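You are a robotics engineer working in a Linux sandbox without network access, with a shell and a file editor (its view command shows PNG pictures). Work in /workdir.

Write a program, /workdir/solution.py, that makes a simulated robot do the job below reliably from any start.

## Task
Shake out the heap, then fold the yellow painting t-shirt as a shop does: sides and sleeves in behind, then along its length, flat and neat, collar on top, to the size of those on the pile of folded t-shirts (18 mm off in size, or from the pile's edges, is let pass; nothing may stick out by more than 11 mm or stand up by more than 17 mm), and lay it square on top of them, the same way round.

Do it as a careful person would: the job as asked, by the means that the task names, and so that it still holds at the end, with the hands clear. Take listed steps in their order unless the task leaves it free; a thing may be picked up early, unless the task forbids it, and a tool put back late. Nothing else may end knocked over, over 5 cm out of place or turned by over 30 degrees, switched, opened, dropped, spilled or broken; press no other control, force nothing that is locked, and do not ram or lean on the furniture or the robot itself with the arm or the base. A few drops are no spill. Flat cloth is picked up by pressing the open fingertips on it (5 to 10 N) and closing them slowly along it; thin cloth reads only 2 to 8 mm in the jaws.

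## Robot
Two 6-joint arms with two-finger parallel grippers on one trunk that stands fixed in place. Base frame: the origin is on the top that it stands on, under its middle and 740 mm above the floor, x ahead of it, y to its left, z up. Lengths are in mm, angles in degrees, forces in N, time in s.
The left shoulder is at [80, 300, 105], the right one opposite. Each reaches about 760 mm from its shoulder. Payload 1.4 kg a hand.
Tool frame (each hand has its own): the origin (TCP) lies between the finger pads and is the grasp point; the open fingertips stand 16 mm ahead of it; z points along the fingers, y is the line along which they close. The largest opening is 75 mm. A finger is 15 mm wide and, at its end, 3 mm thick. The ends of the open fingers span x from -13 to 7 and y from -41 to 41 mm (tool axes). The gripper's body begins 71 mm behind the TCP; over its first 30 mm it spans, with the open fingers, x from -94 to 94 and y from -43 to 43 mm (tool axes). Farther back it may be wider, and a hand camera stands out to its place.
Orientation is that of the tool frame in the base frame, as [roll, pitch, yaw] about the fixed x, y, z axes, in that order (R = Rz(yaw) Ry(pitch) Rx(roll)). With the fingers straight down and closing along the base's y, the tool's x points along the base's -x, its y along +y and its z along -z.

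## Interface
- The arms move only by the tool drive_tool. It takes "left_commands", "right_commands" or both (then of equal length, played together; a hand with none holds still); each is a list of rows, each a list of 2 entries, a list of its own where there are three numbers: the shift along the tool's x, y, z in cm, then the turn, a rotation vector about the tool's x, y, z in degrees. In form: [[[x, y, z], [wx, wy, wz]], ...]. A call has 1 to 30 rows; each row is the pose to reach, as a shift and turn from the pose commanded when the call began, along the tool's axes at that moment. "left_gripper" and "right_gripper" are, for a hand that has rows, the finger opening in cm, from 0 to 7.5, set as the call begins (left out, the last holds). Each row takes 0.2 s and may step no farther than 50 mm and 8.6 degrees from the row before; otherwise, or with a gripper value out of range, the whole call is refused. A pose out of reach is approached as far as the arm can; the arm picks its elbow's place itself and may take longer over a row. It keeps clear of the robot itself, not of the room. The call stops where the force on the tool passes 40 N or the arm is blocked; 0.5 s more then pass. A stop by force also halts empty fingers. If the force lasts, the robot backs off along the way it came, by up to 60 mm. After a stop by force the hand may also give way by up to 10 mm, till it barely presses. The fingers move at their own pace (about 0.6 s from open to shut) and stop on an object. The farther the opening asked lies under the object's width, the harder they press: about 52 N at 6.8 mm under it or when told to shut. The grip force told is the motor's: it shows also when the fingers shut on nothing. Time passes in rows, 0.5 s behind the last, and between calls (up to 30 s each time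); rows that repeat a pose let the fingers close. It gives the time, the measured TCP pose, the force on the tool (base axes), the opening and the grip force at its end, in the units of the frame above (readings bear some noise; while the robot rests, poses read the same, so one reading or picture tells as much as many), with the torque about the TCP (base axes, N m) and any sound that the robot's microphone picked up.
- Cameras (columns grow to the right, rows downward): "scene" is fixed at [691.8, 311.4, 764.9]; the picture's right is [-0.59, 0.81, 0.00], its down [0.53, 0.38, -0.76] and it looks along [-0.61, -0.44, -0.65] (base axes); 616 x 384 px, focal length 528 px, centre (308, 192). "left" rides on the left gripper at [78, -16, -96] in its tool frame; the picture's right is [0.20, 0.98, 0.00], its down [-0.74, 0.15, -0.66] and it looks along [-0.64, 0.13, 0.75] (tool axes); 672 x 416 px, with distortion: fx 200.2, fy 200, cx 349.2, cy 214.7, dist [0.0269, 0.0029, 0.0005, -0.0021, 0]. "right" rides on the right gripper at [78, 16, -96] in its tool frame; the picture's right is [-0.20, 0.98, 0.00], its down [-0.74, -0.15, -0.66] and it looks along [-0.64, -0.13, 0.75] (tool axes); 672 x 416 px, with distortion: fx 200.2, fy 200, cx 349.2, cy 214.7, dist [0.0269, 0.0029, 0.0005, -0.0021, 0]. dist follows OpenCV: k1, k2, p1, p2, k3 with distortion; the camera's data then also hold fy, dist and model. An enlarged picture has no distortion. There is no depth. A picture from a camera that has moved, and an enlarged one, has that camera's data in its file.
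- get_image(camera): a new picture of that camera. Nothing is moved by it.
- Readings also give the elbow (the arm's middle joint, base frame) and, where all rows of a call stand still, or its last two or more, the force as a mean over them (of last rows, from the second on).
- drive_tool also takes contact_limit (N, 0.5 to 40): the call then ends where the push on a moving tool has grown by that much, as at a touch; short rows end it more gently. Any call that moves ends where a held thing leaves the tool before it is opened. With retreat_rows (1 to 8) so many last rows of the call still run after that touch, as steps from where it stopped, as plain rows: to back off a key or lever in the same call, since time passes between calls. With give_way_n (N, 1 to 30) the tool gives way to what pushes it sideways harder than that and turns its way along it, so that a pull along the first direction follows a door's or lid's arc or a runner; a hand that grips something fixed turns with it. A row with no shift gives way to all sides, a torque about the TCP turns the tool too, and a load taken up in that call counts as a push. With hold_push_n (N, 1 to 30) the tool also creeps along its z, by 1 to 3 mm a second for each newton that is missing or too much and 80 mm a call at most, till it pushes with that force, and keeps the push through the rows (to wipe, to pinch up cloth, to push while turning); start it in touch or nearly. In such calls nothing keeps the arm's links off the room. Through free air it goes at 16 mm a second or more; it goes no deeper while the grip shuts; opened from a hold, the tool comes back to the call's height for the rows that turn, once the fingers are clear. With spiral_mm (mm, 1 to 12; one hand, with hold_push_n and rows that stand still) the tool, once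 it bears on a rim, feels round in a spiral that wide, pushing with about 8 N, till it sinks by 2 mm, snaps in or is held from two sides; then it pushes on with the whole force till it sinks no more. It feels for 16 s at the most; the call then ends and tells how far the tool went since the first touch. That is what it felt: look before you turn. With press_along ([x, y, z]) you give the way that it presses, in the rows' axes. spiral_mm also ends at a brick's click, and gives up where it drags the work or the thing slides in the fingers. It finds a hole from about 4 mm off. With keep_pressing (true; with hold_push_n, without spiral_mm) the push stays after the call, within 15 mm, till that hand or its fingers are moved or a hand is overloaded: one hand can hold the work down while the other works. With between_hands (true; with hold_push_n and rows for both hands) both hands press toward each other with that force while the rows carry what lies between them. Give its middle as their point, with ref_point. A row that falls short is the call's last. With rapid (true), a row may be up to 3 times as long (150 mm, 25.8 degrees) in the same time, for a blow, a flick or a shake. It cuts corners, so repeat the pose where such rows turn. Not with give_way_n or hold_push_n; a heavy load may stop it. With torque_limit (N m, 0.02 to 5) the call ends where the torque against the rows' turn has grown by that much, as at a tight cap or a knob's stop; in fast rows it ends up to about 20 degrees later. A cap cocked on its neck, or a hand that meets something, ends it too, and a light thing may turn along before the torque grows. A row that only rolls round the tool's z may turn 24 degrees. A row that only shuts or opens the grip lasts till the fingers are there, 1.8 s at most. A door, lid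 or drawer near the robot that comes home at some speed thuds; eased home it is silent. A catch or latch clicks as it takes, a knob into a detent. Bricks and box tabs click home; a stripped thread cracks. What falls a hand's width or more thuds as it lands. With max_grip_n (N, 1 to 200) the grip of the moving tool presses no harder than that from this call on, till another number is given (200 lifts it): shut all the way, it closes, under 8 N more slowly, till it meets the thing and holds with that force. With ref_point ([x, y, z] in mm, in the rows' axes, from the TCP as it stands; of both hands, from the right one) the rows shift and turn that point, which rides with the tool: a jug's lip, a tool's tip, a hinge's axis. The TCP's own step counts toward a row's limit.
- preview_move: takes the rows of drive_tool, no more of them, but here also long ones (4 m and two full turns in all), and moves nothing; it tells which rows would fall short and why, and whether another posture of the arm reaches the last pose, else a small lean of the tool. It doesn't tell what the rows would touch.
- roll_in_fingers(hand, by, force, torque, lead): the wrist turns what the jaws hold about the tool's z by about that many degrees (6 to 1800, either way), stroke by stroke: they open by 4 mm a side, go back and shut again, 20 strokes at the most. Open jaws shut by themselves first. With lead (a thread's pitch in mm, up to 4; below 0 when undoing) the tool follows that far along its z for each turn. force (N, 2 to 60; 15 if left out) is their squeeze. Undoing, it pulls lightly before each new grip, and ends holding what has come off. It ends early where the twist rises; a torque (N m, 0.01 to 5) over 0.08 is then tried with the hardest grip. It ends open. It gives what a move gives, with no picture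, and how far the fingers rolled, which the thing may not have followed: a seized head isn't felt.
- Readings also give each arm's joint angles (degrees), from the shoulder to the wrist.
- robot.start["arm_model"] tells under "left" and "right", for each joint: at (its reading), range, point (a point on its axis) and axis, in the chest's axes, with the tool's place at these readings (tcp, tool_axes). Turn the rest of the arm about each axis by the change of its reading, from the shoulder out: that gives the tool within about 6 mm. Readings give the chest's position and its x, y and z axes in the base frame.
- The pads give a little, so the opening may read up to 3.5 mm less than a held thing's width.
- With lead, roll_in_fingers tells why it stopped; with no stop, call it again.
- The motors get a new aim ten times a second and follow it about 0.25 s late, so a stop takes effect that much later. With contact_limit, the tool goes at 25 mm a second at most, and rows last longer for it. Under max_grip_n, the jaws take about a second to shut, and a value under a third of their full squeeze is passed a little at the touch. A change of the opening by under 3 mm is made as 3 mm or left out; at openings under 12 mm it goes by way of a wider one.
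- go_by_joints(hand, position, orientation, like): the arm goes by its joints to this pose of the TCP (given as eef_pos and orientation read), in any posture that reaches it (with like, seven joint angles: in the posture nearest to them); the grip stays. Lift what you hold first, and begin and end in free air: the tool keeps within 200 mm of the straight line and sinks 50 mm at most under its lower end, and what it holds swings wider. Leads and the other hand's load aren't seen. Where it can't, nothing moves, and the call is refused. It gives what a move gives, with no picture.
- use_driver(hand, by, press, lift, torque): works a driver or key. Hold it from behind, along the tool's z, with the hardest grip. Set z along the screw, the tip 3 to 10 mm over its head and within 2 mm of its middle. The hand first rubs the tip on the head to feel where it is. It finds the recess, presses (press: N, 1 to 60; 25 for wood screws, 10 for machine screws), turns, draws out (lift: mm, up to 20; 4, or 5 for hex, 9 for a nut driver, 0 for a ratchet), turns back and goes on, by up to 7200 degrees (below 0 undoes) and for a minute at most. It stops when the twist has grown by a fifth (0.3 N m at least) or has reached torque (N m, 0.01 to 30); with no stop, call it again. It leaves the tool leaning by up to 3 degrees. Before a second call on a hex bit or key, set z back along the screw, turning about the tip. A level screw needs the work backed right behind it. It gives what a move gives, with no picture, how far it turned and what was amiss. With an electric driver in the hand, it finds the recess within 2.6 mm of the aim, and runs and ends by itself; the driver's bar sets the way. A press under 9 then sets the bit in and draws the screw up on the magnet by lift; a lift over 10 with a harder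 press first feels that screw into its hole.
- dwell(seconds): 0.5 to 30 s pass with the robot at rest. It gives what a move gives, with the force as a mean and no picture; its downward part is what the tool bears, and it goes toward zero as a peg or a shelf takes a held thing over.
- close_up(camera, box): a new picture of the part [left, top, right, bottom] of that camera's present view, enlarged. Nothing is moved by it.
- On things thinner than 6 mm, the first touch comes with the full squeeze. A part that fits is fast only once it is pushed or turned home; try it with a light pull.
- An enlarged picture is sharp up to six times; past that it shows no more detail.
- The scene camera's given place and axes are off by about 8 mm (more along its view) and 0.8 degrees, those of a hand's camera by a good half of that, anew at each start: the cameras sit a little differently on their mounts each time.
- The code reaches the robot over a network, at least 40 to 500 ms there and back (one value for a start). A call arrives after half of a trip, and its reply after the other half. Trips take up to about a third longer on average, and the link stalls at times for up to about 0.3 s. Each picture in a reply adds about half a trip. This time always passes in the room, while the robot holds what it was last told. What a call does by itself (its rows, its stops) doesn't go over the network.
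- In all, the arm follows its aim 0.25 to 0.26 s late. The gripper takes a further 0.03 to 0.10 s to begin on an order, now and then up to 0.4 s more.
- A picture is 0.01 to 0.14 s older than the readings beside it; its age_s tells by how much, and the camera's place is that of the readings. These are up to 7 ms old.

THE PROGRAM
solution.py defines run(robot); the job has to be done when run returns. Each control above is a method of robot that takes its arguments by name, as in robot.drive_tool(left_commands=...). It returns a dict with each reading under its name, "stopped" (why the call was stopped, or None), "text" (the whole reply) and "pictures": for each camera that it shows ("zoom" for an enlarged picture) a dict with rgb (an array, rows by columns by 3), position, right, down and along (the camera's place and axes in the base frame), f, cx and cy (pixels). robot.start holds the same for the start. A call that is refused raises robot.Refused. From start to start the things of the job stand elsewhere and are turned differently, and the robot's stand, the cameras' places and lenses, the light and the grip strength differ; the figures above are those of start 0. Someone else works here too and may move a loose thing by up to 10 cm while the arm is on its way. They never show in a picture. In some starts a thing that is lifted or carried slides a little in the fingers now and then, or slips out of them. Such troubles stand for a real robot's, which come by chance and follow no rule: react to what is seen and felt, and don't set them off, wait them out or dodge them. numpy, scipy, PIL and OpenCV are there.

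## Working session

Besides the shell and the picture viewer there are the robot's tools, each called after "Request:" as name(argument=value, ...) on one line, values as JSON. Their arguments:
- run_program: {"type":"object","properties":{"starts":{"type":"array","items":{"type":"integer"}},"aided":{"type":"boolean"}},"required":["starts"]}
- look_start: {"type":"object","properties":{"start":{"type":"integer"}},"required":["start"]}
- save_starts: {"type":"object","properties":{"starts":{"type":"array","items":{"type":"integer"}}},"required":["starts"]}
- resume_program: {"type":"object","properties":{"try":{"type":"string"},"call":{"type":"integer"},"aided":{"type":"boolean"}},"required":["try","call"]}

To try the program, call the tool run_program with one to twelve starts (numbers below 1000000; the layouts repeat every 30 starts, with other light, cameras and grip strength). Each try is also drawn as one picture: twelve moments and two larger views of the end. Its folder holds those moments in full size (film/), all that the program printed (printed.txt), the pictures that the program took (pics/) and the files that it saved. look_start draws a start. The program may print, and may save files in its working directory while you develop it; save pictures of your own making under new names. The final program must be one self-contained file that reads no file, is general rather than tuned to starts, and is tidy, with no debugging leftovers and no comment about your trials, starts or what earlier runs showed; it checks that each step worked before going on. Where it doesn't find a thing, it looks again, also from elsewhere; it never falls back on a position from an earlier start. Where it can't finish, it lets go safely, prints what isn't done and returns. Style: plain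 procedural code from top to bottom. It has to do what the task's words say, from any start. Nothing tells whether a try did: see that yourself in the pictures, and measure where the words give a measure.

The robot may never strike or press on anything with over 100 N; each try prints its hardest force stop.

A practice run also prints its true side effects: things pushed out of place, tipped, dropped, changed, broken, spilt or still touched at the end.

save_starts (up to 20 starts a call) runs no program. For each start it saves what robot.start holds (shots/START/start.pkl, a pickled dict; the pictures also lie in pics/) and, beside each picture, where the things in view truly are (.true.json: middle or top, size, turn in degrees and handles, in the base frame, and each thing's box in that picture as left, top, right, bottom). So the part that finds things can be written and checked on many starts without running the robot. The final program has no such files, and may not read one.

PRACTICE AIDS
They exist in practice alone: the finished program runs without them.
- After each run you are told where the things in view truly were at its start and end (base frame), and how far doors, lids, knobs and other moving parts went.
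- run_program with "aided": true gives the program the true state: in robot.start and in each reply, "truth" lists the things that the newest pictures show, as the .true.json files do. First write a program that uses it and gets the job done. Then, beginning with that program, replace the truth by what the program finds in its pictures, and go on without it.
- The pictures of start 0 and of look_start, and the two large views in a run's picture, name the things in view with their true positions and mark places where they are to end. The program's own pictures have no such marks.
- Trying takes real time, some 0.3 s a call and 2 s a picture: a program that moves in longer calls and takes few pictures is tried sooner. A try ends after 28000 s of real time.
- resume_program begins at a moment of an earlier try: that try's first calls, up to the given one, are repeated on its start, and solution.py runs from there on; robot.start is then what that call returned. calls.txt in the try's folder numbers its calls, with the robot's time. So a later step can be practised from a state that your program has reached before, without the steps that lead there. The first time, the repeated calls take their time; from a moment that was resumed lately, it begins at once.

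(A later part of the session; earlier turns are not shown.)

```bash
cd /workdir; wc -l solution.py; awk 'length>120 {print FILENAME": "FNR": "length}' solution.py | head -30; ls tools; cat final.py
```

```text
1724 solution.py
solution.py: 131: 146
solution.py: 157: 147
solution.py: 184: 153
solution.py: 185: 131
solution.py: 186: 134
solution.py: 213: 124
solution.py: 233: 146
solution.py: 254: 138
solution.py: 260: 128
solution.py: 261: 127
solution.py: 270: 123
solution.py: 277: 152
solution.py: 278: 141
solution.py: 289: 142
solution.py: 313: 132
solution.py: 398: 137
solution.py: 466: 126
solution.py: 480: 128
solution.py: 566: 144
solution.py: 686: 134
solution.py: 767: 137
solution.py: 789: 133
solution.py: 793: 137
solution.py: 812: 124
solution.py: 824: 126
solution.py: 910: 143
solution.py: 952: 145
solution.py: 956: 126
solution.py: 960: 123
solution.py: 982: 150
brief.py
data.py
dev.py
dry.py
endv.py
exp.py
exp010.py
exp013.py
exp015.py
exp018.py
exp019.py
exp020.py
exp021.py
exp1.py
exp2.py
exp3.py
exp_base.py
exp_cal.py
fake.py
foldv.py
hang.py
hang2.py
kin.py
last.sh
lib0.py
lib1.py
lib2.py
lib3.py
lib4.py
lib5.py
lib6.py
lib7.py
manh.py
mkpk.py
mont.py
old
ov.py
pstat.py
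pv.py
seq.py
sheet.py
snaps.py
st.py
sv.py
transl.py
views.py
views2.py
views3.py
zz.py
import re
s=''.join(open('tools/lib%d.py'%k).read() for k in range(1,8))
s=''.join(l for l in s.splitlines(True) if not l.rstrip().endswith('#dev'))
s=re.sub(r', tag="[a-z]+"','',s)
s=re.sub(r'\n{4,}','\n\n\n',s)
open('solution.py','w').write(s)
```

```bash
cd /workdir; sed -n 1,420p solution.py
```

```text
"""Shakes out the yellow t-shirt, folds it as a shop does and lays it square on the pile of folded t-shirts.

Lengths are in mm and angles in degrees, in the base frame. The hands' cameras give plan pictures of the table.
The shirt is shaken out till it lies flat on its front, its sides and sleeves are turned in, its collar end is
laid over its hem, and both hands carry it onto the pile. Each step is checked; one that went wrong is done anew.
"""
import time

import cv2
import numpy as np
from scipy.ndimage import gaussian_filter1d, maximum_filter1d
from scipy.spatial.transform import Rotation as Rot

HANDS = ("left", "right")
JOINTS = [0, 1, 3, 4, 5, 6]
TIP = 16  # how far the fingertips stand ahead of the TCP
PILE_TOP = 41  # the height of two folded shirts
ROBOT_SECONDS, REAL_SECONDS = 3000, 23000
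S = {}  # the robot, its last reply and command, and what has been measured


def time_used():
    """The share of the time allowed for the job that has gone by."""
    return max(S["last"]["clock"] / ROBOT_SECONDS, (time.time() - S["began"]) / REAL_SECONDS)


# ---------------------------------------------------------------- the arms

def unit(v):
    return np.asarray(v, float) / max(np.linalg.norm(v), 1e-9)


def heading(v):
    return np.degrees(np.arctan2(v[1], v[0]))


def way(angle):
    return np.array([np.cos(np.radians(angle)), np.sin(np.radians(angle))])


def turn(axis, angle):
    k = np.array([[0, -axis[2], axis[1]], [axis[2], 0, -axis[0]], [-axis[1], axis[0], 0]])
    return np.eye(3) + np.sin(angle) * k + (1 - np.cos(angle)) * k @ k


def rotvec(R):
    return Rot.from_matrix(R).as_rotvec()


def fk(h, q):
    """The tool's place and axes at these joint angles, and the joints' axes with a point on each."""
    m = S["arm"][h]
    R, t, axes, points = np.eye(3), np.zeros(3), [], []
    for k in range(6):
        axes.append(R @ m["axis"][k])
        points.append(R @ m["point"][k] + t)
        Q = turn(m["axis"][k], np.radians(q[k] - m["at"][k]))
        t = t + R @ (m["point"][k] - Q @ m["point"][k])
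        R = R @ Q
    return R @ m["tcp"] + t, R @ m["tool"], np.array(axes), np.array(points)


def link_angles(m, p, R):
    """Closed-form angles of the six links for tool poses (any leading shape), and how far the arm is stretched."""
    wrist = p + R @ m["wrist"] - m["point"][0] * [1, 1, 0]
    az = np.arctan2(wrist[..., 1], wrist[..., 0])
    out = np.stack([np.cos(az), np.sin(az), 0 * az], -1)
    side = np.cross([0, 0, 1], out)
    hinge = np.cross(R[..., 2], side)
    hinge = hinge / np.maximum(np.linalg.norm(hinge, axis=-1, keepdims=True), 1e-9)
    link = np.cross(side, hinge)
    fore, upper, short = m["lengths"]
    r = np.sum((wrist - short * link) * out, -1) - m["shoulder"]
    z = (wrist - short * link)[..., 2] - m["point"][1][2]
    d = np.hypot(r, z)
    a2 = np.arctan2(r, z) - np.arccos(np.clip((upper ** 2 + d * d - fore ** 2) / (2 * upper * d), -1, 1))
    a3 = np.arccos(np.clip((d * d - upper ** 2 - fore ** 2) / (2 * upper * fore), -1, 1))
    a4 = np.pi / 2 - np.arctan2(link[..., 2], np.sum(link * out, -1)) - a2 - a3
    a5 = np.arcsin(np.sum(R[..., 2] * side, -1))
    a6 = np.arctan2(np.sum(hinge * R[..., 1], -1), -np.sum(hinge * R[..., 0], -1))
    return np.degrees(np.stack([az, a2, a3, a4, a5, a6], -1)), d / (upper + fore)


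def ik(h, p, R):
    """Joint angles for tool poses, and their least margin to the joints' limits in degrees."""
    m = S["arm"][h]
    angles, stretch = link_angles(m, p, R)
    q = m["at"] + m["sign"] * ((angles - m["angles"] + 180) % 360 - 180)
    margin = np.minimum(q - m["range"][:, 0], m["range"][:, 1] - q).min(-1)
    return q, np.minimum(margin, (0.999 - stretch) * 400)


def base_az(h, p):
    return heading(p[:2] - S["arm"][h]["point"][0][:2])


def base_distance(h, p):
    return np.linalg.norm(p[:2] - S["arm"][h]["point"][0][:2])


def ori(yaw, tilt=0, roll=0):
    """Fingers down, leaning by tilt toward yaw; with no roll the jaws close across that direction."""
    return Rot.from_euler("ZYZ", [yaw, 180 - tilt, roll], degrees=True).as_matrix()


def within_reach(h, p, R, margin=5):
    """The orientation nearest to R, leaned outward from the shoulder, that the arm can take at p."""
    az = np.radians(base_az(h, p))
    leans = Rot.from_rotvec(np.radians(np.arange(0, 131))[:, None] * [np.sin(az), -np.cos(az), 0]).as_matrix() @ R
    margins = ik(h, p, leans)[1]
    return leans[np.argmax(margins >= min(margin, margins.max()))]


def pose(h):
    r = S["last"]
    return np.array(r[h + "_eef_pos"], float), Rot.from_euler("xyz", r[h + "_orientation"], degrees=True).as_matrix()


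def joints(h):
    return np.array(S["last"][h + "_joint angles"], float)[JOINTS]


def drive(paths, grip=None, **options):
    """Plays the lists of poses, hand -> poses; tells whether they ran to their end."""
    n = max(len(v) for v in paths.values())
    paths = {h: list(v) + [v[-1]] * (n - len(v)) for h, v in paths.items()}
    for first in range(0, n, 30):
        args = {}
        for h, poses in paths.items():
            p0, R0 = S["cmd"][h]
            args[h + "_commands"] = [[(R0.T @ (p - p0) / 10).tolist(), np.degrees(rotvec(R0.T @ R)).tolist()] for p, R in poses[first:first + 30]]
            if grip is not None:
                args[h + "_gripper"] = grip / 10
        S["last"] = S["robot"].drive_tool(**args, **options)
        for h, poses in paths.items():
            S["cmd"][h] = poses[first:first + 30][-1]
        cut_short = S["last"]["stopped"] or "out of reach" in S["last"]["text"]
        if cut_short:
            settle(paths)
            return False
    return True


def settle(hands):
    """After a stop, the pose commanded is the one measured."""
    for h in hands:
        S["cmd"][h] = pose(h)


def follow(curves, step=40, swing=7.5, hold=0, samples=40, **options):
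    """Moves the hands together along curves s -> pose, in the fewest rows that keep to step and swing."""
    grid = np.linspace(0, 1, samples + 1)
    dense = {h: [c(s) for s in grid] for h, c in curves.items()}
    cost = np.full(samples, 1e-6)
    for poses in dense.values():
        p, R = np.array([a[0] for a in poses]), Rot.from_matrix([a[1] for a in poses])
        cost = np.maximum.reduce([cost, np.linalg.norm(np.diff(p, axis=0), axis=1) / step, np.degrees((R[:-1].inv() * R[1:]).magnitude()) / swing])
    total = np.r_[0, np.cumsum(cost)]
    n = int(np.ceil(total[-1]))
    at = np.interp(np.minimum(np.arange(1, n + 1 + hold), n) * total[-1] / n, total, np.arange(samples + 1))
    first = np.minimum(at.astype(int), samples - 1)
    return drive({h: [between(d[i], d[i + 1], a - i) for i, a in zip(first, at)] for h, d in dense.items()}, **options)


def between(a, b, s):
    return a[0] + s * (b[0] - a[0]), a[1] @ Rot.from_rotvec(s * rotvec(a[1].T @ b[1])).as_matrix()


def aim(h, p, R):
    """The pose to command so that the fingertips are truly at p, turned as near to R as the arm allows."""
    q = ik(h, p - TIP * R[:, 2], within_reach(h, p - TIP * R[:, 2], R))[0]
    error, p = tool_error(h, q), p - tool_shift(h, q)
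    p = p - TIP * (error @ within_reach(h, p - TIP * R[:, 2], error.T @ R))[:, 2]
    return p, within_reach(h, p, error.T @ R)


def fingertips(h):
    p, R = pose(h)
    return p + tool_shift(h, joints(h)) + TIP * (tool_error(h, joints(h)) @ R)[:, 2]


def hull_spheres(h, q):
    p, R, _, points = fk(h, q)
    hand = np.array([[0, 0, 0, 22], [0, 0, -45, 35], [50, 0, -90, 46], [0, 0, -95, 46], [-50, 0, -90, 46], [-44, 0, -150, 48], [85, 0, -100, 35]], float)
    links = [np.r_[a + s * (b - a), 48] for a, b in ((points[1], points[2]), (points[2], points[3])) for s in (0.25, 0.5, 0.75, 1)]
    return np.vstack([np.c_[p + hand[:, :3] @ R.T, hand[:, 3]], links, np.r_[p + R @ S["arm"][h]["wrist"], 50], np.r_[points[4], 43]])


def clearance(q):
    """The gap between the two arms at these joint angles."""
    a, b = (hull_spheres(h, q[h]) for h in HANDS)
    return (np.linalg.norm(a[:, None, :3] - b[:, :3], axis=2) - a[:, None, 3] - b[:, 3]).min()


def move(*stations, **options):
    """Straight pieces through stations, each a dict hand -> (place of the fingertips, orientation)."""
    def curve(h):
        poses = [S["cmd"][h]] + [aim(h, *station[h]) for station in stations]

        def at(s):
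            i = min(int(s * len(stations)), len(stations) - 1)
            p, R = between(poses[i], poses[i + 1], s * len(stations) - i)
            return p, within_reach(h, p, R, 3) if s > 0 else R
        return at
    return follow({h: curve(h) for h in stations[0]}, samples=8 * len(stations), **options)


def step_through(*stations, **options):
    """Like move, but with a row of its own for each station, so that close stations are taken slowly."""
    paths = {h: [S["cmd"][h]] for h in stations[0]}
    for station in stations:
        goals = {h: aim(h, *goal) for h, goal in station.items()}
        n = int(1 + max(max(np.linalg.norm(p - paths[h][-1][0]) / 48, np.linalg.norm(rotvec(R.T @ paths[h][-1][1])) / 0.145)
                        for h, (p, R) in goals.items()))
        for h, goal in goals.items():
            paths[h] += [between(paths[h][-1], goal, (k + 1) / n) for k in range(n)]
    return drive({h: path[1:] for h, path in paths.items()}, **options)


def joint_line(h, q1):
    start, q0 = S["cmd"][h], joints(h)
    p0, R0 = fk(h, q0)[:2]
    dp, w = start[0] - p0, rotvec(R0.T @ start[1])

    def curve(s):
        p, R = fk(h, q0 + s * (np.asarray(q1) - q0))[:2]
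        return p + (1 - s) * dp, R @ Rot.from_rotvec((1 - s) * w).as_matrix()
    return curve


def resync(hands):
    """In free air a hand rests near its command; a wide gap means that the command was lost track of."""
    settle([h for h in hands if np.linalg.norm(S["cmd"][h][0] - pose(h)[0]) > 7 or np.linalg.norm(rotvec(S["cmd"][h][1].T @ pose(h)[1])) > 0.035])


def make_up_for_drift(hands):
    """The soft joints leave a hand some millimetres beside its command; the commands that follow allow for that."""
    for h in hands:
        S["cmd"][h] = (S["cmd"][h][0] + [0.7, 0.7, 0] * (pose(h)[0] - S["cmd"][h][0]), S["cmd"][h][1])


def swing_to(goals, step=70, swing=16, **options):
    """A quick move through free air, straight in the joints; goals are joint angles or poses of the fingertips."""
    resync(goals)
    curves = {h: joint_line(h, ik(h, *aim(h, *g))[0] if len(g) == 2 else g) for h, g in goals.items()}
    return follow(curves, step=step, swing=swing, rapid=True, **options)


def still(hands, n=1, **options):
    return drive({h: [S["cmd"][h]] * n for h in hands}, **options)


def begin(robot):
    S.update(robot=robot, last=robot.start, began=time.time(), arm={}, held={}, misses=0, polished=0, mount_errors={h: [] for h in HANDS})
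    chest = np.array([0, 0, round(robot.start["chest position"][2])])
    for h in HANDS:
        m = robot.start["arm_model"][h]
        axis = np.array(m["axis"], float)[JOINTS]
        S["arm"][h] = dict(at=np.array(m["at"], float)[JOINTS], range=np.array(m["range"], float)[JOINTS],
                           axis=axis / np.linalg.norm(axis, axis=1)[:, None], point=np.array(m["point"], float)[JOINTS] + chest,
                           tcp=np.array(m["tcp"], float) + chest, tool=Rot.from_matrix(np.array(m["tool_axes"]).T).as_matrix())
        m = S["arm"][h]
        point, axis = m["point"], m["axis"]
        wrist = point[5] + axis[5] * ((point[4] - point[5]) @ axis[5])
        m["wrist"] = m["tool"].T @ (wrist - m["tcp"])
        m["shoulder"] = np.linalg.norm((point[1] - point[0])[:2])
        m["lengths"] = np.linalg.norm([point[3] - point[2], point[2] - point[1], wrist - point[3]], axis=1)
        m["angles"] = link_angles(m, m["tcp"], m["tool"])[0]
        m["levers"] = levers(h, m["at"])
        m["sign"] = np.sign([axis[0][2], 1, 1, 1, axis[4] @ np.cross(m["tool"][:, 2], axis[1]), axis[5] @ m["tool"][:, 2]])
    S["cmd"] = {h: pose(h) for h in HANDS}
    S["offsets"] = {h: np.zeros(6) for h in HANDS}


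# ---------------------------------------------------------------- cameras

FINGERS = {"left": [(283, 172), (295, 172), (298, 300), (300, 325), (385, 325), (394, 190), (414, 190), (520, 340), (520, 416), (135, 416), (135, 300)],
           "right": [(280, 196), (298, 196), (312, 315), (395, 315), (392, 176), (408, 176), (528, 290), (528, 416), (174, 416), (174, 345)]}
OVERVIEW = {"left": np.array([-1., -8, 66, 81, 47, 99]), "right": np.array([0., -5, 67, 83, 51, 95])}
CLOSE = {"left": np.array([6., -7, 82, 82, 60, 98]), "right": np.array([-12., -12, 88, 82, 54, 89])}
LEFTWARD = dict(OVERVIEW, left=np.array([-76., -11, 87, 82, 65, 104]))
SPREAD = np.radians([1.0, 3, 3, 3.5, 0.4, 0.4])  # how large the offsets of four joints and the mount may be
PLATE_CORNER = np.array([95., 200, 3])  # of the left arm's base plate
X0, Y0, CELL, SHAPE = 680, 660, 2.0, (370, 570)  # the grid of the plan pictures


def pixel_rays(pic, uv):
    K = np.array([[pic["f"], 0, pic["cx"]], [0, pic.get("fy", pic["f"]), pic["cy"]], [0, 0, 1]])
    xy = cv2.undistortPoints(np.asarray(uv, float).reshape(-1, 1, 2) + 0.5, K, np.asarray(pic.get("dist", np.zeros(5)), float)).reshape(-1, 2)
    d = np.c_[xy, np.ones(len(xy))] @ pic["axes"].T
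    return d / np.linalg.norm(d, axis=1)[:, None]


def project(pic, points):
    d = (points - pic["position"]) @ pic["axes"]
    z = np.maximum(d[..., 2], 1e-3)
    x, y = np.clip(d[..., 0] / z, -9, 9), np.clip(d[..., 1] / z, -9, 9)
    k = pic.get("dist", np.zeros(5))
    r2 = x * x + y * y
    g = 1 + k[0] * r2 + k[1] * r2 * r2
    u = pic["cx"] - 0.5 + pic["f"] * (x * g + 2 * k[2] * x * y + k[3] * (r2 + 2 * x * x))
    v = pic["cy"] - 0.5 + pic.get("fy", pic["f"]) * (y * g + k[2] * (r2 + 2 * y * y) + 2 * k[3] * x * y)
    return u.astype(np.float32), v.astype(np.float32)


def finger_mask(h):
    return cv2.dilate(cv2.fillPoly(np.zeros((416, 672), np.uint8), [np.array(FINGERS[h])], 1), disc(4)) > 0


def edge_planes(pic):
    """For each straight edge of the room in the picture, the plane through it and the camera, and its length."""
    grey = cv2.cvtColor(pic["rgb"], cv2.COLOR_RGB2GRAY)
    found = cv2.createLineSegmentDetector(cv2.LSD_REFINE_STD, 0.8, 0.8, 1.2).detect((255 * (grey / 255) ** 0.6).astype(np.uint8))[0]
    ends = np.zeros((0, 4)) if found is None else found.reshape(-1, 4)
    rgb = pic["rgb"].astype(float)
    skip = cv2.dilate((pic["blocked"] | is_yellow(rgb) | is_red(rgb)).astype(np.uint8), np.ones((9, 9), np.uint8))
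    u, v = np.clip((ends[:, :2] + ends[:, 2:]) / 2, 0, [grey.shape[1] - 1, grey.shape[0] - 1]).astype(int).T
    ends = ends[(np.linalg.norm(ends[:, :2] - ends[:, 2:], axis=1) > 18) & (skip[v, u] == 0)]
    if not len(ends):
        return np.zeros((0, 3)), np.zeros(0)
    normals = np.cross(pixel_rays(pic, ends[:, :2]), pixel_rays(pic, ends[:, 2:]))
    size = np.linalg.norm(normals, axis=1)
    return normals / size[:, None], size


def error_axes(h, q):
    """The axes about which the offsets of joints and mount turn the camera, and the turn that the arm's sag adds."""
    p, R, axes, points = fk(h, q)
    sag = axes[1] * np.radians(0.003) * (np.linalg.norm((p - points[0])[:2]) - 400)
    return np.c_[axes[0], axes[1], axes[4], R[:, 2], R[:, 0], R[:, 1]], sag


def square_up(views, x, spread, rounds=12):
    """Refines the offsets x so that the room's edges run along the base's axes; gives them with a score."""
    for k in range(rounds):
        H, g, score = np.diag(spread ** -2.0), -x / spread ** 2, 0
        for normals, size, basis, fixed in views:
            m = normals @ Rot.from_rotvec(basis @ x + fixed).as_matrix().T
            nearest = np.abs(m).argmin(1)
            r = m[np.arange(len(m)), nearest]
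            sigma = (0.002 + 0.0012 / size) * (1 + 3 * 0.6 ** k)
            w = 1 / sigma ** 2 / (1 + (r / sigma / 2) ** 2) ** 2
            J = np.cross(m, np.eye(3)[nearest]) @ basis
            H, g = H + J.T @ (J * w[:, None]), g - J.T @ (w * r)
            score += np.sum(np.minimum(size, 0.5) * np.exp(-(r / 0.012) ** 2))
        x = x + np.linalg.solve(H, g)
    return x, score - 0.03 * np.sum((x / spread) ** 2)


def calibrate(h):
    views = S["edges"][h]
    grid = np.radians(np.arange(-9, 9.1, 1.0))
    tries = np.zeros((len(grid) ** 3, 6))
    tries[:, 1:4] = np.stack(np.meshgrid(grid, grid, grid), -1).reshape(-1, 3)
    score = 0
    for normals, size, basis, fixed in views:
        R = Rot.from_rotvec(tries @ basis.T + fixed).as_matrix()
        r = np.abs(R @ normals.T).min(1)
        score = score + np.exp(-(r / 0.018) ** 2) @ np.minimum(size, 0.5)
    S["offsets"][h] = max((square_up(views, tries[i], SPREAD) for i in np.argsort(-score)[:8]), key=lambda t: t[1])[0]


def tool_error(h, q):
    basis, sag = error_axes(h, q)
    return Rot.from_rotvec(basis[:, :4] @ S["offsets"][h][:4] + sag).as_matrix()


def levers(h, q):
    p, R, axes, points = fk(h, q)
    return np.cross([axes[0], axes[3], axes[4], R[:, 2]], p - points[[0, 3, 4, 5]])


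def tool_shift(h, q):
    """How far the joints' offsets put the tool from where it is read, reckoned from the arm's home posture."""
    return S["offsets"][h][:4] @ (levers(h, q) - S["arm"][h]["levers"]) + [-2, 0, 0]


def prepare(cam, pic):
    pic = dict(pic, cam=cam, position=np.array(pic["position"], float))
    pic["axes"] = Rot.from_matrix(np.array([pic["right"], pic["down"], pic["along"]]).T).as_matrix()
    pic["blocked"] = finger_mask(cam) if cam in HANDS and "dist" in pic else np.zeros(pic["rgb"].shape[:2], bool)
    return pic


def note_edges(h, pic=None):
    pic = prepare(h, pic or S["robot"].get_image(camera=h)["pictures"][h])
    S["edges"][h].append(edge_planes(pic) + error_axes(h, joints(h)))
    return pic


def correct(h, pic, refine=True):
    """The picture with its camera's place and axes as they truly are."""
    basis, sag = error_axes(h, joints(h))
    w = basis @ S["offsets"][h] + sag
    if refine:
        w = w + square_up([edge_planes(pic) + (np.eye(3), w)], np.zeros(3), np.radians([0.3] * 3), 6)[0]
    R, (tcp, tool) = Rot.from_rotvec(w).as_matrix(), pose(h)
    return dict(pic, axes=R @ pic["axes"], position=tcp + tool_shift(h, joints(h)) + R @ (pic["position"] + tool @ mount_error(h) - tcp))


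def photo(h):
    return correct(h, prepare(h, S["robot"].get_image(camera=h)["pictures"][h]))


def is_yellow(rgb):
    """Cloth looks the paler the more light falls on it."""
    r, g, b = np.moveaxis(rgb + 3.0, -1, 0)
    return (b < np.interp(g, [170, 250], [0.52, 0.68]) * g) & (g > 0.6 * r) & ((g < 0.98 * r) | (r > 250)) & (g > 25)


def is_red(rgb):
    r, g, b = np.moveaxis(rgb + 3.0, -1, 0)
    return (np.maximum(g, b) < np.interp(r, [200, 258], [0.58, 0.66]) * r) & (b > 0.55 * g) & (r > 60)


def is_pile(rgb):
    return is_red(rgb) | (rgb[..., 2] + 3 > 1.45 * (rgb[..., 0] + 3))


def cells(z=0):
```

```bash
cd /workdir; sed -n 420,860p solution.py
```

```text
def cells(z=0):
    x, y = np.meshgrid(X0 - CELL * np.arange(SHAPE[0]), Y0 - CELL * np.arange(SHAPE[1]), indexing="ij")
    return np.stack([x, y, np.full(SHAPE, float(z))], -1)


def to_cell(p):
    p = np.asarray(p, float)
    return np.stack([(Y0 - p[..., 1]) / CELL, (X0 - p[..., 0]) / CELL], -1)


def from_cell(c):
    c = np.asarray(c, float)
    return np.stack([X0 - CELL * c[..., 1], Y0 - CELL * c[..., 0]], -1)


def plan_view(pic, z=3):
    """The picture as a plan of the level z, and which cells of it are in view."""
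    u, v = project(pic, cells(z))
    free = (~pic["blocked"]).astype(np.uint8)
    free[:4], free[-2:], free[:, :2], free[:, -2:] = 0, 0, 0, 0
    return cv2.remap(pic["rgb"], u, v, cv2.INTER_LINEAR), cv2.remap(free, u, v, cv2.INTER_NEAREST) > 0


def merge(pics, z=3):
    """Plan picture and the shirt's outline: what every camera that sees a spot takes for the shirt."""
    yes, no, colour, weight = np.zeros(SHAPE, bool), np.zeros(SHAPE, bool), 0, 0
    for pic in pics:
        rgb, free = plan_view(pic, z)
        own = fill(is_yellow(rgb.astype(float)) & free)
        yes, no = yes | own, no | (free & ~own)
        colour, weight = colour + rgb * free[..., None].astype(float), weight + free[..., None]
    mask = cv2.morphologyEx((yes & ~no).astype(np.uint8), cv2.MORPH_CLOSE, disc(4))
    return (colour / np.maximum(weight, 1)).astype(np.uint8), fill(mask)


def disc(r):
    return cv2.getStructuringElement(cv2.MORPH_ELLIPSE, (2 * r + 1, 2 * r + 1))


def fill(mask):
    """The largest blob, with its holes filled."""
    outlines = cv2.findContours(mask.astype(np.uint8), cv2.RETR_EXTERNAL, cv2.CHAIN_APPROX_NONE)[0]
    return cv2.drawContours(np.zeros(mask.shape, np.uint8), sorted(outlines, key=cv2.contourArea)[-1:], -1, 1, -1) > 0


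def outline(mask):
    return from_cell(max(cv2.findContours(mask.astype(np.uint8), cv2.RETR_EXTERNAL, cv2.CHAIN_APPROX_NONE)[0], key=len)[:, 0])


def plate_corner(pic, side):
    """Where the picture shows the inner front corner of an arm's dark base plate; None if it doesn't."""
    x, y = np.meshgrid(np.arange(-70, 51), np.arange(-50, 86), indexing="ij")
    u, v = project(pic, (PLATE_CORNER + np.dstack([x, y, 0 * x])) * [1, side, 1])
    light = np.log(cv2.remap(pic["rgb"], u, v, cv2.INTER_LINEAR).max(-1) + np.float32(10))
    free = np.float32(cv2.erode(cv2.remap(np.uint8(~pic["blocked"]), u, v, cv2.INTER_NEAREST), disc(2)))

    def mean(x0, x1, y0, y1):
        patch = np.zeros((41, 56), np.float32)
        patch[x0 + 30:x1 + 30, y0 + 10:y1 + 10] = 1
        n = cv2.matchTemplate(free, patch, cv2.TM_CCORR)
        return np.where(n > 0.25 * patch.sum(), cv2.matchTemplate(light * free, patch, cv2.TM_CCORR) / np.maximum(n, 1), np.nan)
    front, inner = mean(1, 6, 6, 45) - mean(-4, 1, 6, 45), mean(-30, -5, -5, 0) - mean(-30, -5, 0, 5)
    contrast = np.minimum(front, inner)
    i, j = np.unravel_index(np.nan_to_num(contrast + front + inner, nan=-9).argmax(), contrast.shape)
    return (PLATE_CORNER + [i - 39.5, j - 40.5, 0]) * [1, side, 1] if contrast[i, j] > 0.3 else None


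def mount_error(h):
    return np.median(S["mount_errors"][h][-15:] or [np.zeros(3)], 0)


def note_mount(h, pic):
    """Works out from the two base plates by how much the camera sits off its given place on the hand."""
    left, right = plate_corner(pic, 1), plate_corner(pic, -1)
    if left is not None and right is not None:
        scale = (left - right)[1] / (2 * PLATE_CORNER[1])
        place = PLATE_CORNER * [1, 0, 1] + (pic["position"] - (left + right) / 2) / scale
        S["mount_errors"][h].append(mount_error(h) + pose(h)[1].T @ (place - pic["position"]))


def look(poses=OVERVIEW, z=3):
    """Takes both hands up and clear, and gives the plan picture at height z with the shirt's outline."""
    for attempt in range(4):
        arrived = swing_to(poses, grip=75, hold=1)
        if arrived and all(np.abs(joints(h) - poses[h]).max() < 4 for h in HANDS):
            break
        if not arrived:
            for h in HANDS:
                p, R = fk(h, [0, 10, 65, 70, 90, 0])[:2]
                angles = Rot.from_matrix(R).as_euler("xyz", degrees=True)
                S["last"] = S["robot"].go_by_joints(hand=h, position=p.tolist(), orientation=angles.tolist())
            settle(HANDS)
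    pics = [photo(h) for h in HANDS]
    if poses is OVERVIEW:
        for h, pic in zip(HANDS, pics):
            note_mount(h, pic)
    return merge(pics, z)


def set_up_cameras():
    """Finds the offsets of each arm and its camera from pictures of the room in a few postures."""
    S["edges"] = {h: [] for h in HANDS}
    for h in HANDS:
        note_edges(h, S["robot"].start["pictures"][h])
    pic, (p, R) = prepare("left", S["robot"].start["pictures"]["left"]), pose("left")
    S["mount"] = dict(pic, position=R.T @ (pic["position"] - p), axes=R.T @ pic["axes"])
    for q in [{h: np.array([0., 0, 65, 70, 90, roll]) for h in HANDS} for roll in (-80, 0)] + [OVERVIEW]:
        swing_to(q, hold=1)
        pics = {h: note_edges(h) for h in HANDS}
    for h in HANDS:
        calibrate(h)
        note_mount(h, correct(h, pics[h]))


# ---------------------------------------------------------------- handling the cloth

def camera_clear(h, p, yaw):
    """The turn nearest to yaw at which the hand's camera stays off the arm's own shoulder."""
    az, r = base_az(h, p), base_distance(h, p)
    least = np.degrees(np.arccos(np.clip((r * r + 78 ** 2 - 106 ** 2) / (2 * 78 * r), -1, 1)))
    return az + np.copysign(np.clip(abs(yaw - az), least, 104), yaw - az)


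def hand_yaw(h, p, jaw, later=0):
    """Of the two turns of the hand that close the jaws along jaw, the one that leaves the wrist most room."""
    az = base_az(h, p) - later / 2
    return az + (jaw - 90 - az + 90) % 180 - 90


def upright(h, p, yaw):
    return ori(camera_clear(h, p, yaw))


def jaws_along(h, p, jaw):
    return upright(h, p, hand_yaw(h, p, jaw))


def leaning(yaw, lean):
    """The hand turned by yaw, its fingers pointing down and, by as many degrees as lean is long, along lean."""
    return Rot.from_rotvec([lean[1], -lean[0], 0], degrees=True).as_matrix() @ ori(yaw)


def apart(places, yaws):
    """Both hands upright at their places, or leaning apart as far as the arms need to keep clear of each other."""
    line = unit((places["left"] - places["right"])[:2])
    for lean in np.arange(0, 33, 4)[:, None] * line:
        station = {h: (places[h], leaning(camera_clear(h, places[h][:2] + 1.9 * s * lean, yaws[h]), -s * lean)) for h, s in zip(HANDS, (1, -1))}
        if clearance({h: ik(h, *aim(h, *station[h]))[0] for h in HANDS}) > 68:
            break
    return station


def easy_lean(h, p, yaw, lean):
    """As much of the lean as the arm can give at p without strain."""
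    for share in (1, 0.8, 0.6, 0.4, 0.2):
        R = leaning(yaw, share * lean)
        q, margin = ik(h, p - TIP * R[:, 2], within_reach(h, p - TIP * R[:, 2], R))
        if margin > 4 and q[1] > -55 and abs(q[0]) < 95 and q[2] < 160:
            return R
    return ori(yaw)


def holds(h):
    return 0.9 < S["last"][h + "_opening"] < 30


def beside_pile(p):
    """How far a place lies outside the pile's outline."""
    return np.max(np.abs(in_frame(p, S["pile"])) - S["pile"][2])


def support(p):
    """The height of what lies under that place: the pile or the table."""
    return PILE_TOP * (beside_pile(p) < 15)


def press_on(targets, z, width):
    """Comes down from above and presses the open fingertips on the cloth; targets are hand -> (place, orientation)."""
    def at(height):
        return {h: (np.r_[p, support(p) + z + height], R) for h, (p, R) in targets.items()}
    if not swing_to(at(75), grip=width, hold=1):
        return False
    make_up_for_drift(targets)
    step_through(at(32), at(12), at(5), at(-1))
    return True


def pinch(targets, z=0, width=36):
    """Pinches the cloth and tells which hands hold it."""
    if not press_on(targets, z, width):
        return []
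    still(targets, 1, grip=0, max_grip_n=45)
    return [h for h in targets if holds(h)]


def true_turn(h):
    return tool_error(h, joints(h)) @ S["cmd"][h][1]


def lift_off(hands):
    move({h: (fingertips(h) + [0, 0, 70], true_turn(h)) for h in hands}, step=45)


def let_go(hands, width=36):
    still(hands, 1, grip=width)
    lift_off(hands)


def stand_aside(h):
    q = np.array([-25., 0, 65, 70, 90, 0])
    if np.abs(joints(h) - q).max() > 5:
        swing_to({h: q}, grip=75)


def other(h):
    return HANDS[h == "left"]


def slide(h, p, shift):
    """Presses one hand on the cloth and slides it along."""
    R = jaws_along(h, p + shift, 0)
    if press_on({h: (p, R)}, 3, 24):
        z = support(p) + 2
        move({h: (np.r_[p + shift, z], R)}, step=20, hold=1)
        step_through({h: (np.r_[p + shift, z + 15], R)}, {h: (np.r_[p + shift, z + 78], R)})


def shake(hands, stroke):
    def curve(h, p0, R0):
        def at(s):
            p = p0 + np.array(stroke) * np.sin(2 * np.pi * s) ** 2
            return p, within_reach(h, p, R0, 3)
        return at
    follow({h: curve(h, *S["cmd"][h]) for h in hands}, step=np.linalg.norm(stroke) / 1.95, swing=22, rapid=True)


def lag():
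    """How far the taut cloth keeps the hands from going apart as told."""
    return sum(s * (S["cmd"][h][0] - pose(h)[0])[1] for h, s in zip(HANDS, (1, -1)))


def swivel_of(grips):
    return (90 - heading(grips["left"][0] - grips["right"][0]) + 180) % 360 - 180


def spread_out(grips, hem_chance, by="corners"):
    """Lifts the shirt by two places, draws it taut, shakes it and drags it out on the table; tells how it was laid.

    Held by the hem it is laid "in", toward the robot, else "out", away from it. Held by its top it is laid
    gently, so that the hem doesn't roll under."""
    swivel, turns, near = swivel_of(grips), hand_turns(grips), nearer_hand(grips)
    if abs(swivel) > 60:
        swing_to({near: (np.r_[grips[near][0], 75], turns[near])}, grip=36)
    got = pinch({h: (grips[h][0], turns[h]) for h in HANDS})
    half, y, lay = np.linalg.norm(grips["left"][0] - grips["right"][0]) / 2 - 10, -25, "out"
    first_yaws = {h: heading([turns[h][1, 1], -turns[h][0, 1]]) for h in HANDS}
    yaws = {h: np.clip(first_yaws[h] + swivel, *limits) for h, limits in zip(HANDS, ((-90, 45), (-45, 90)))}

    def nearest(z):
        return max(115, 301 - 1.2 * half, 60 + np.sqrt(max((140 + z / 6) ** 2 - (300 - abs(y) - half) ** 2, 0)))

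    def pair(x, z):
        return apart({h: np.array([max(x, nearest(z)), y + s * half, z]) for h, s in zip(HANDS, (1, -1))}, yaws)

    def swivelling(share):
        middle = (1 - share) * (grips["left"][0] + grips["right"][0]) / 2 + share * np.array([340, y])
        return apart({h: np.r_[middle + s * half * way(90 - (1 - share) * swivel), 60 + 140 * share] for h, s in zip(HANDS, (1, -1))},
                     {h: first_yaws[h] + share * (yaws[h] - first_yaws[h]) for h in HANDS})

    def both():
        return all(holds(h) for h in HANDS)
    if got:
        move({h: (np.r_[grips[h][0], 60 + support(grips[h][0])], true_turn(h)) for h in HANDS}, step=45)
    if not both() and S["misses"] < 2:
        S["misses"] += 1
        if got:
            move({h: (np.r_[grips[h][0], 14 + support(grips[h][0])], true_turn(h)) for h in HANDS}, step=45)
        let_go(HANDS)
        return "missed"
    S["misses"] = min(S["misses"], 1) * 0.7
    if both():
        move(swivelling(0.3), swivelling(0.65), pair(340, 200), pair(380, 380), step=48, swing=8.2)
    while both() and lag() < 12 and half < 250:
        half = min(half + (20 if hem_chance > 0.3 and half < 180 else 28), 265)
        move(pair(380, 380), hold=1)
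    if both():
        half -= max(lag() - 8, 0) / 2
        lay = "in" if half < 200 and hem_chance > (0.15 if 145 < half < 182 else 0.5) else "out"
        if lay == "in":
            y = np.clip(S["pile_edge"] - 270, -70, -15)
        else:
            y = max(min(0, min(S["pile_edge"] - 45, 105 if by == "side" else 999) - half), half - 360)
        move(pair(380, 505 if lay == "in" or half < 140 else 440), step=48, swing=8.2)
        shake(HANDS, (-110, 0, -20))
    if lay == "in":
        x = nearest(8)
        path = [(570, 490), (570, 330), (440, 150), (x + 130, 85), (x + 35, 50)]
        ending = [(x + 52, 10), (x + 52, 8), (x + 25, 8), (x, 8)]
    else:
        drop = np.interp(half, [120, 160], [500, 375])
        x = max(nearest(drop), 220)
        gently = [(x, max(drop, 430))] + [(x + s * (500 - x), t * drop) for s, t in ((0, 1), (0.45, 0.72), (0.8, 0.36))]
        path = (gently if by == "top" else [(220, 420), (220, 330), (350, 150)]) + [(485, 22)]
        ending = [(502, 8)]
    if both():
        move(*[pair(*station) for station in path], step=48, swing=8.2)
    if both():
        half -= max(lag() - 6, 0) / 2
        step_through(*[pair(*station) for station in ending])
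    got = [h for h in HANDS if holds(h)]
    if len(got) == 1:
        hang_out(got[0])
        return "one"
    S["held"] = {h: fingertips(h)[:2] for h in got}
    let_go(HANDS)
    return lay if got else "dropped"


def hang_out(h):
    """Lifts the shirt by one place, shakes it and drags it out across the table."""
    side = 1 if h == "left" else -1
    stand_aside(other(h))

    def at(y, z, yaw):
        return {h: (np.array([320, y, z]), ori(-side * yaw))}
    move(at(-60, 300, 50), at(-60 - 130 * side, 510, 50), step=48, swing=8.2)
    shake([h], (0, 110 * side, -20))
    end = min(-60 + 220 * side, S["pile_edge"] - 70)
    move(at(-60 - 150 * side, 400, 50), at(-60 + 10 * side, 150, 40), at(end, 10, 20), step=48, swing=8.2)
    S["held"] = {h: np.array([320, end])}
    let_go([h])


def grip_at(mask, p, inset, across=True):
    """Where and how to pinch the shirt at the part of its outline nearest to p: (place, direction of the jaws)."""
    points, edge = mask_points(mask), outline(mask)
    p = edge[np.argmin(np.linalg.norm(edge - p, axis=1))]
    near = points[np.linalg.norm(points - p, axis=1) < 50]
    d = unit(near.mean(0) - p)
    narrow = len(near) * CELL ** 2 < 1500
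    return p + (inset + 5 * narrow) * d, heading(d) + 90 * (narrow or not across)


def can_pinch(h, p, R):
    """The joint angles for a pinch at p, or None where the hand can't pinch there."""
    tcp, R = aim(h, np.r_[p, 0], R)
    q, margin = ik(h, tcp, R)
    return q if margin >= 3 and R[2, 2] < -0.81 and 100 < p[0] < 535 and base_distance(h, p) > 128 and abs(beside_pile(p)) > 28 else None


def nearer_hand(grips):
    return min(HANDS, key=lambda h: base_distance(h, grips[h][0]))


def hand_turns(grips):
    """How to turn the hands so that both reach their grips and keep clear of each other; None where they can't.

    They lean apart where they need the room. Where the grips lie one behind the other, the nearer hand goes first."""
    swivel, near = swivel_of(grips), nearer_hand(grips)
    far, line = other(near), unit(grips["left"][0] - grips["right"][0])

    def tilted(h, jaw, lean):
        yaw = hand_yaw(h, grips[h][0], jaw, swivel)
        tilt = lean @ way(yaw)
        return ori(camera_clear(h, grips[h][0] - 1.7 * tilt * way(yaw), yaw), tilt)
    choices = [{h: tilted(h, grips[h][1], -s * lean * line) for h, s in zip(HANDS, (1, -1))} for lean in (0, 7, 15)]
    if abs(swivel) > 40:
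        away = unit(way(base_az(near, grips[near][0])) + unit(grips[far][0] - grips[near][0]))
        choices.append({near: tilted(near, heading(away) + 90, 30 * away), far: choices[0][far]})
    shares = [(0.6, 0), (1, 0), (1, 0.5), (1, 0.75), (1, 0.9), (1, 1)] if abs(swivel) > 60 else [(s, s) for s in (0.5, 0.75, 0.9, 1)]
    for turns in choices:
        q = {h: can_pinch(h, grips[h][0], turns[h]) for h in HANDS}
        if abs(swivel) < 115 and all(v is not None for v in q.values()) and all(
                clearance({h: OVERVIEW[h] + s * (q[h] - OVERVIEW[h]) for h, s in zip((near, far), pair)}) > 62 for pair in shares[::-1]):
            return turns
    return None


def two_grips(mask, left, right, shift=0):
    """Grips near two places of the outline that the hands can take together once the shirt has been shifted."""
    for inset in (20 + 7 * S["misses"], 37):
        for across in ((True, True), (True, False), (False, True), (False, False)):
            grips = {}
            for h, corner, a in zip(HANDS, (left, right), across):
                p, jaw = grip_at(mask, corner, inset, a)
                grips[h] = (p + shift, jaw if base_distance(h, p + shift) < 510 else base_az(h, p + shift) + 90)
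            if hand_turns(grips):
                return grips
    return None


def seen_from_edge(mask, left, right):
    """The frame of the line between two corners, its second axis pointing into the shirt, and the outline in that frame."""
    middle, across = (left + right) / 2, unit(left - right)
    inward = way(heading(across) + 90)
    inward *= np.sign((mask_points(mask).mean(0) - middle) @ inward)
    return (middle, across, inward), in_frame(even(outline(mask), 2), (middle, np.array([across, inward])))


def like_hem(mask, a, b):
    """Tells whether the outline between two corners is straight, square at its ends and as wide as the hem."""
    u, v = seen_from_edge(mask, a, b)[1]
    edge = np.array([v[np.abs(u - at) < 4].min(initial=999) for at in np.linspace(-140, 140, 9)])
    sides = np.array([[side_at(u, v, s, at, 4) for s in (1, -1)] for at in (30, 50, 70)])
    return max(np.ptp(edge), abs(edge.mean()), np.ptp(sides, axis=0).max()) < 16.5 and np.all(np.abs(sides.sum(1) - 335) < 31)


def hem_grips(mask, left, right):
    """Shallow grips across a straight edge between two corners, so that no flap is left to roll under."""
    (middle, across, inward), (u, v) = seen_from_edge(mask, left, right)
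    sides = [(s * u > 110) & (s * u < 215) & (v > 15) & (v < 45) for s in (1, -1)]
    if not all(side.any() for side in sides):
        return None
    at = np.linspace(np.median(u[sides[0]]) - 20, np.median(u[sides[1]]) + 20, 9)
    edge = np.array([v[np.abs(u - a) < 4].min(initial=999) for a in at])
    if np.ptp(edge) > 28 or abs(edge.mean()) > 30 or not 255 < np.ptp(at) < 335:
        return None
    bite = 9 + 7 * S["misses"]
    grips = {h: (middle + at[k] * across + (edge[k] + bite) * inward, heading(inward)) for h, k in zip(HANDS, (0, -1))}
    return grips if hand_turns(grips) and all(base_distance(h, p) < 540 for h, (p, jaw) in grips.items()) else None


# ---------------------------------------------------------------- reading the shirt's outline

def even(edge, step=4.0):
    """The outline in even steps, anticlockwise as seen from above."""
    if np.sum(edge[:, 0] * np.roll(edge[:, 1], -1) - edge[:, 1] * np.roll(edge[:, 0], -1)) < 0:
        edge = edge[::-1]
    edge = gaussian_filter1d(edge, 1.5, axis=0, mode="wrap")
    loop = np.vstack([edge, edge[:1]])
    s = np.r_[0, np.cumsum(np.linalg.norm(np.diff(loop, axis=0), axis=1))]
    at = np.arange(0, s[-1] - step / 2, step)
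    return np.c_[np.interp(at, s, loop[:, 0]), np.interp(at, s, loop[:, 1])]


def corner_indices(edge, span=9, least=32):
    before, after = edge - np.roll(edge, span, 0), np.roll(edge, -span, 0) - edge
    bend = (heading(after.T) - heading(before.T) + 180) % 360 - 180
    return np.flatnonzero((bend > least) & (bend >= maximum_filter1d(bend, 13, mode="wrap")))
```

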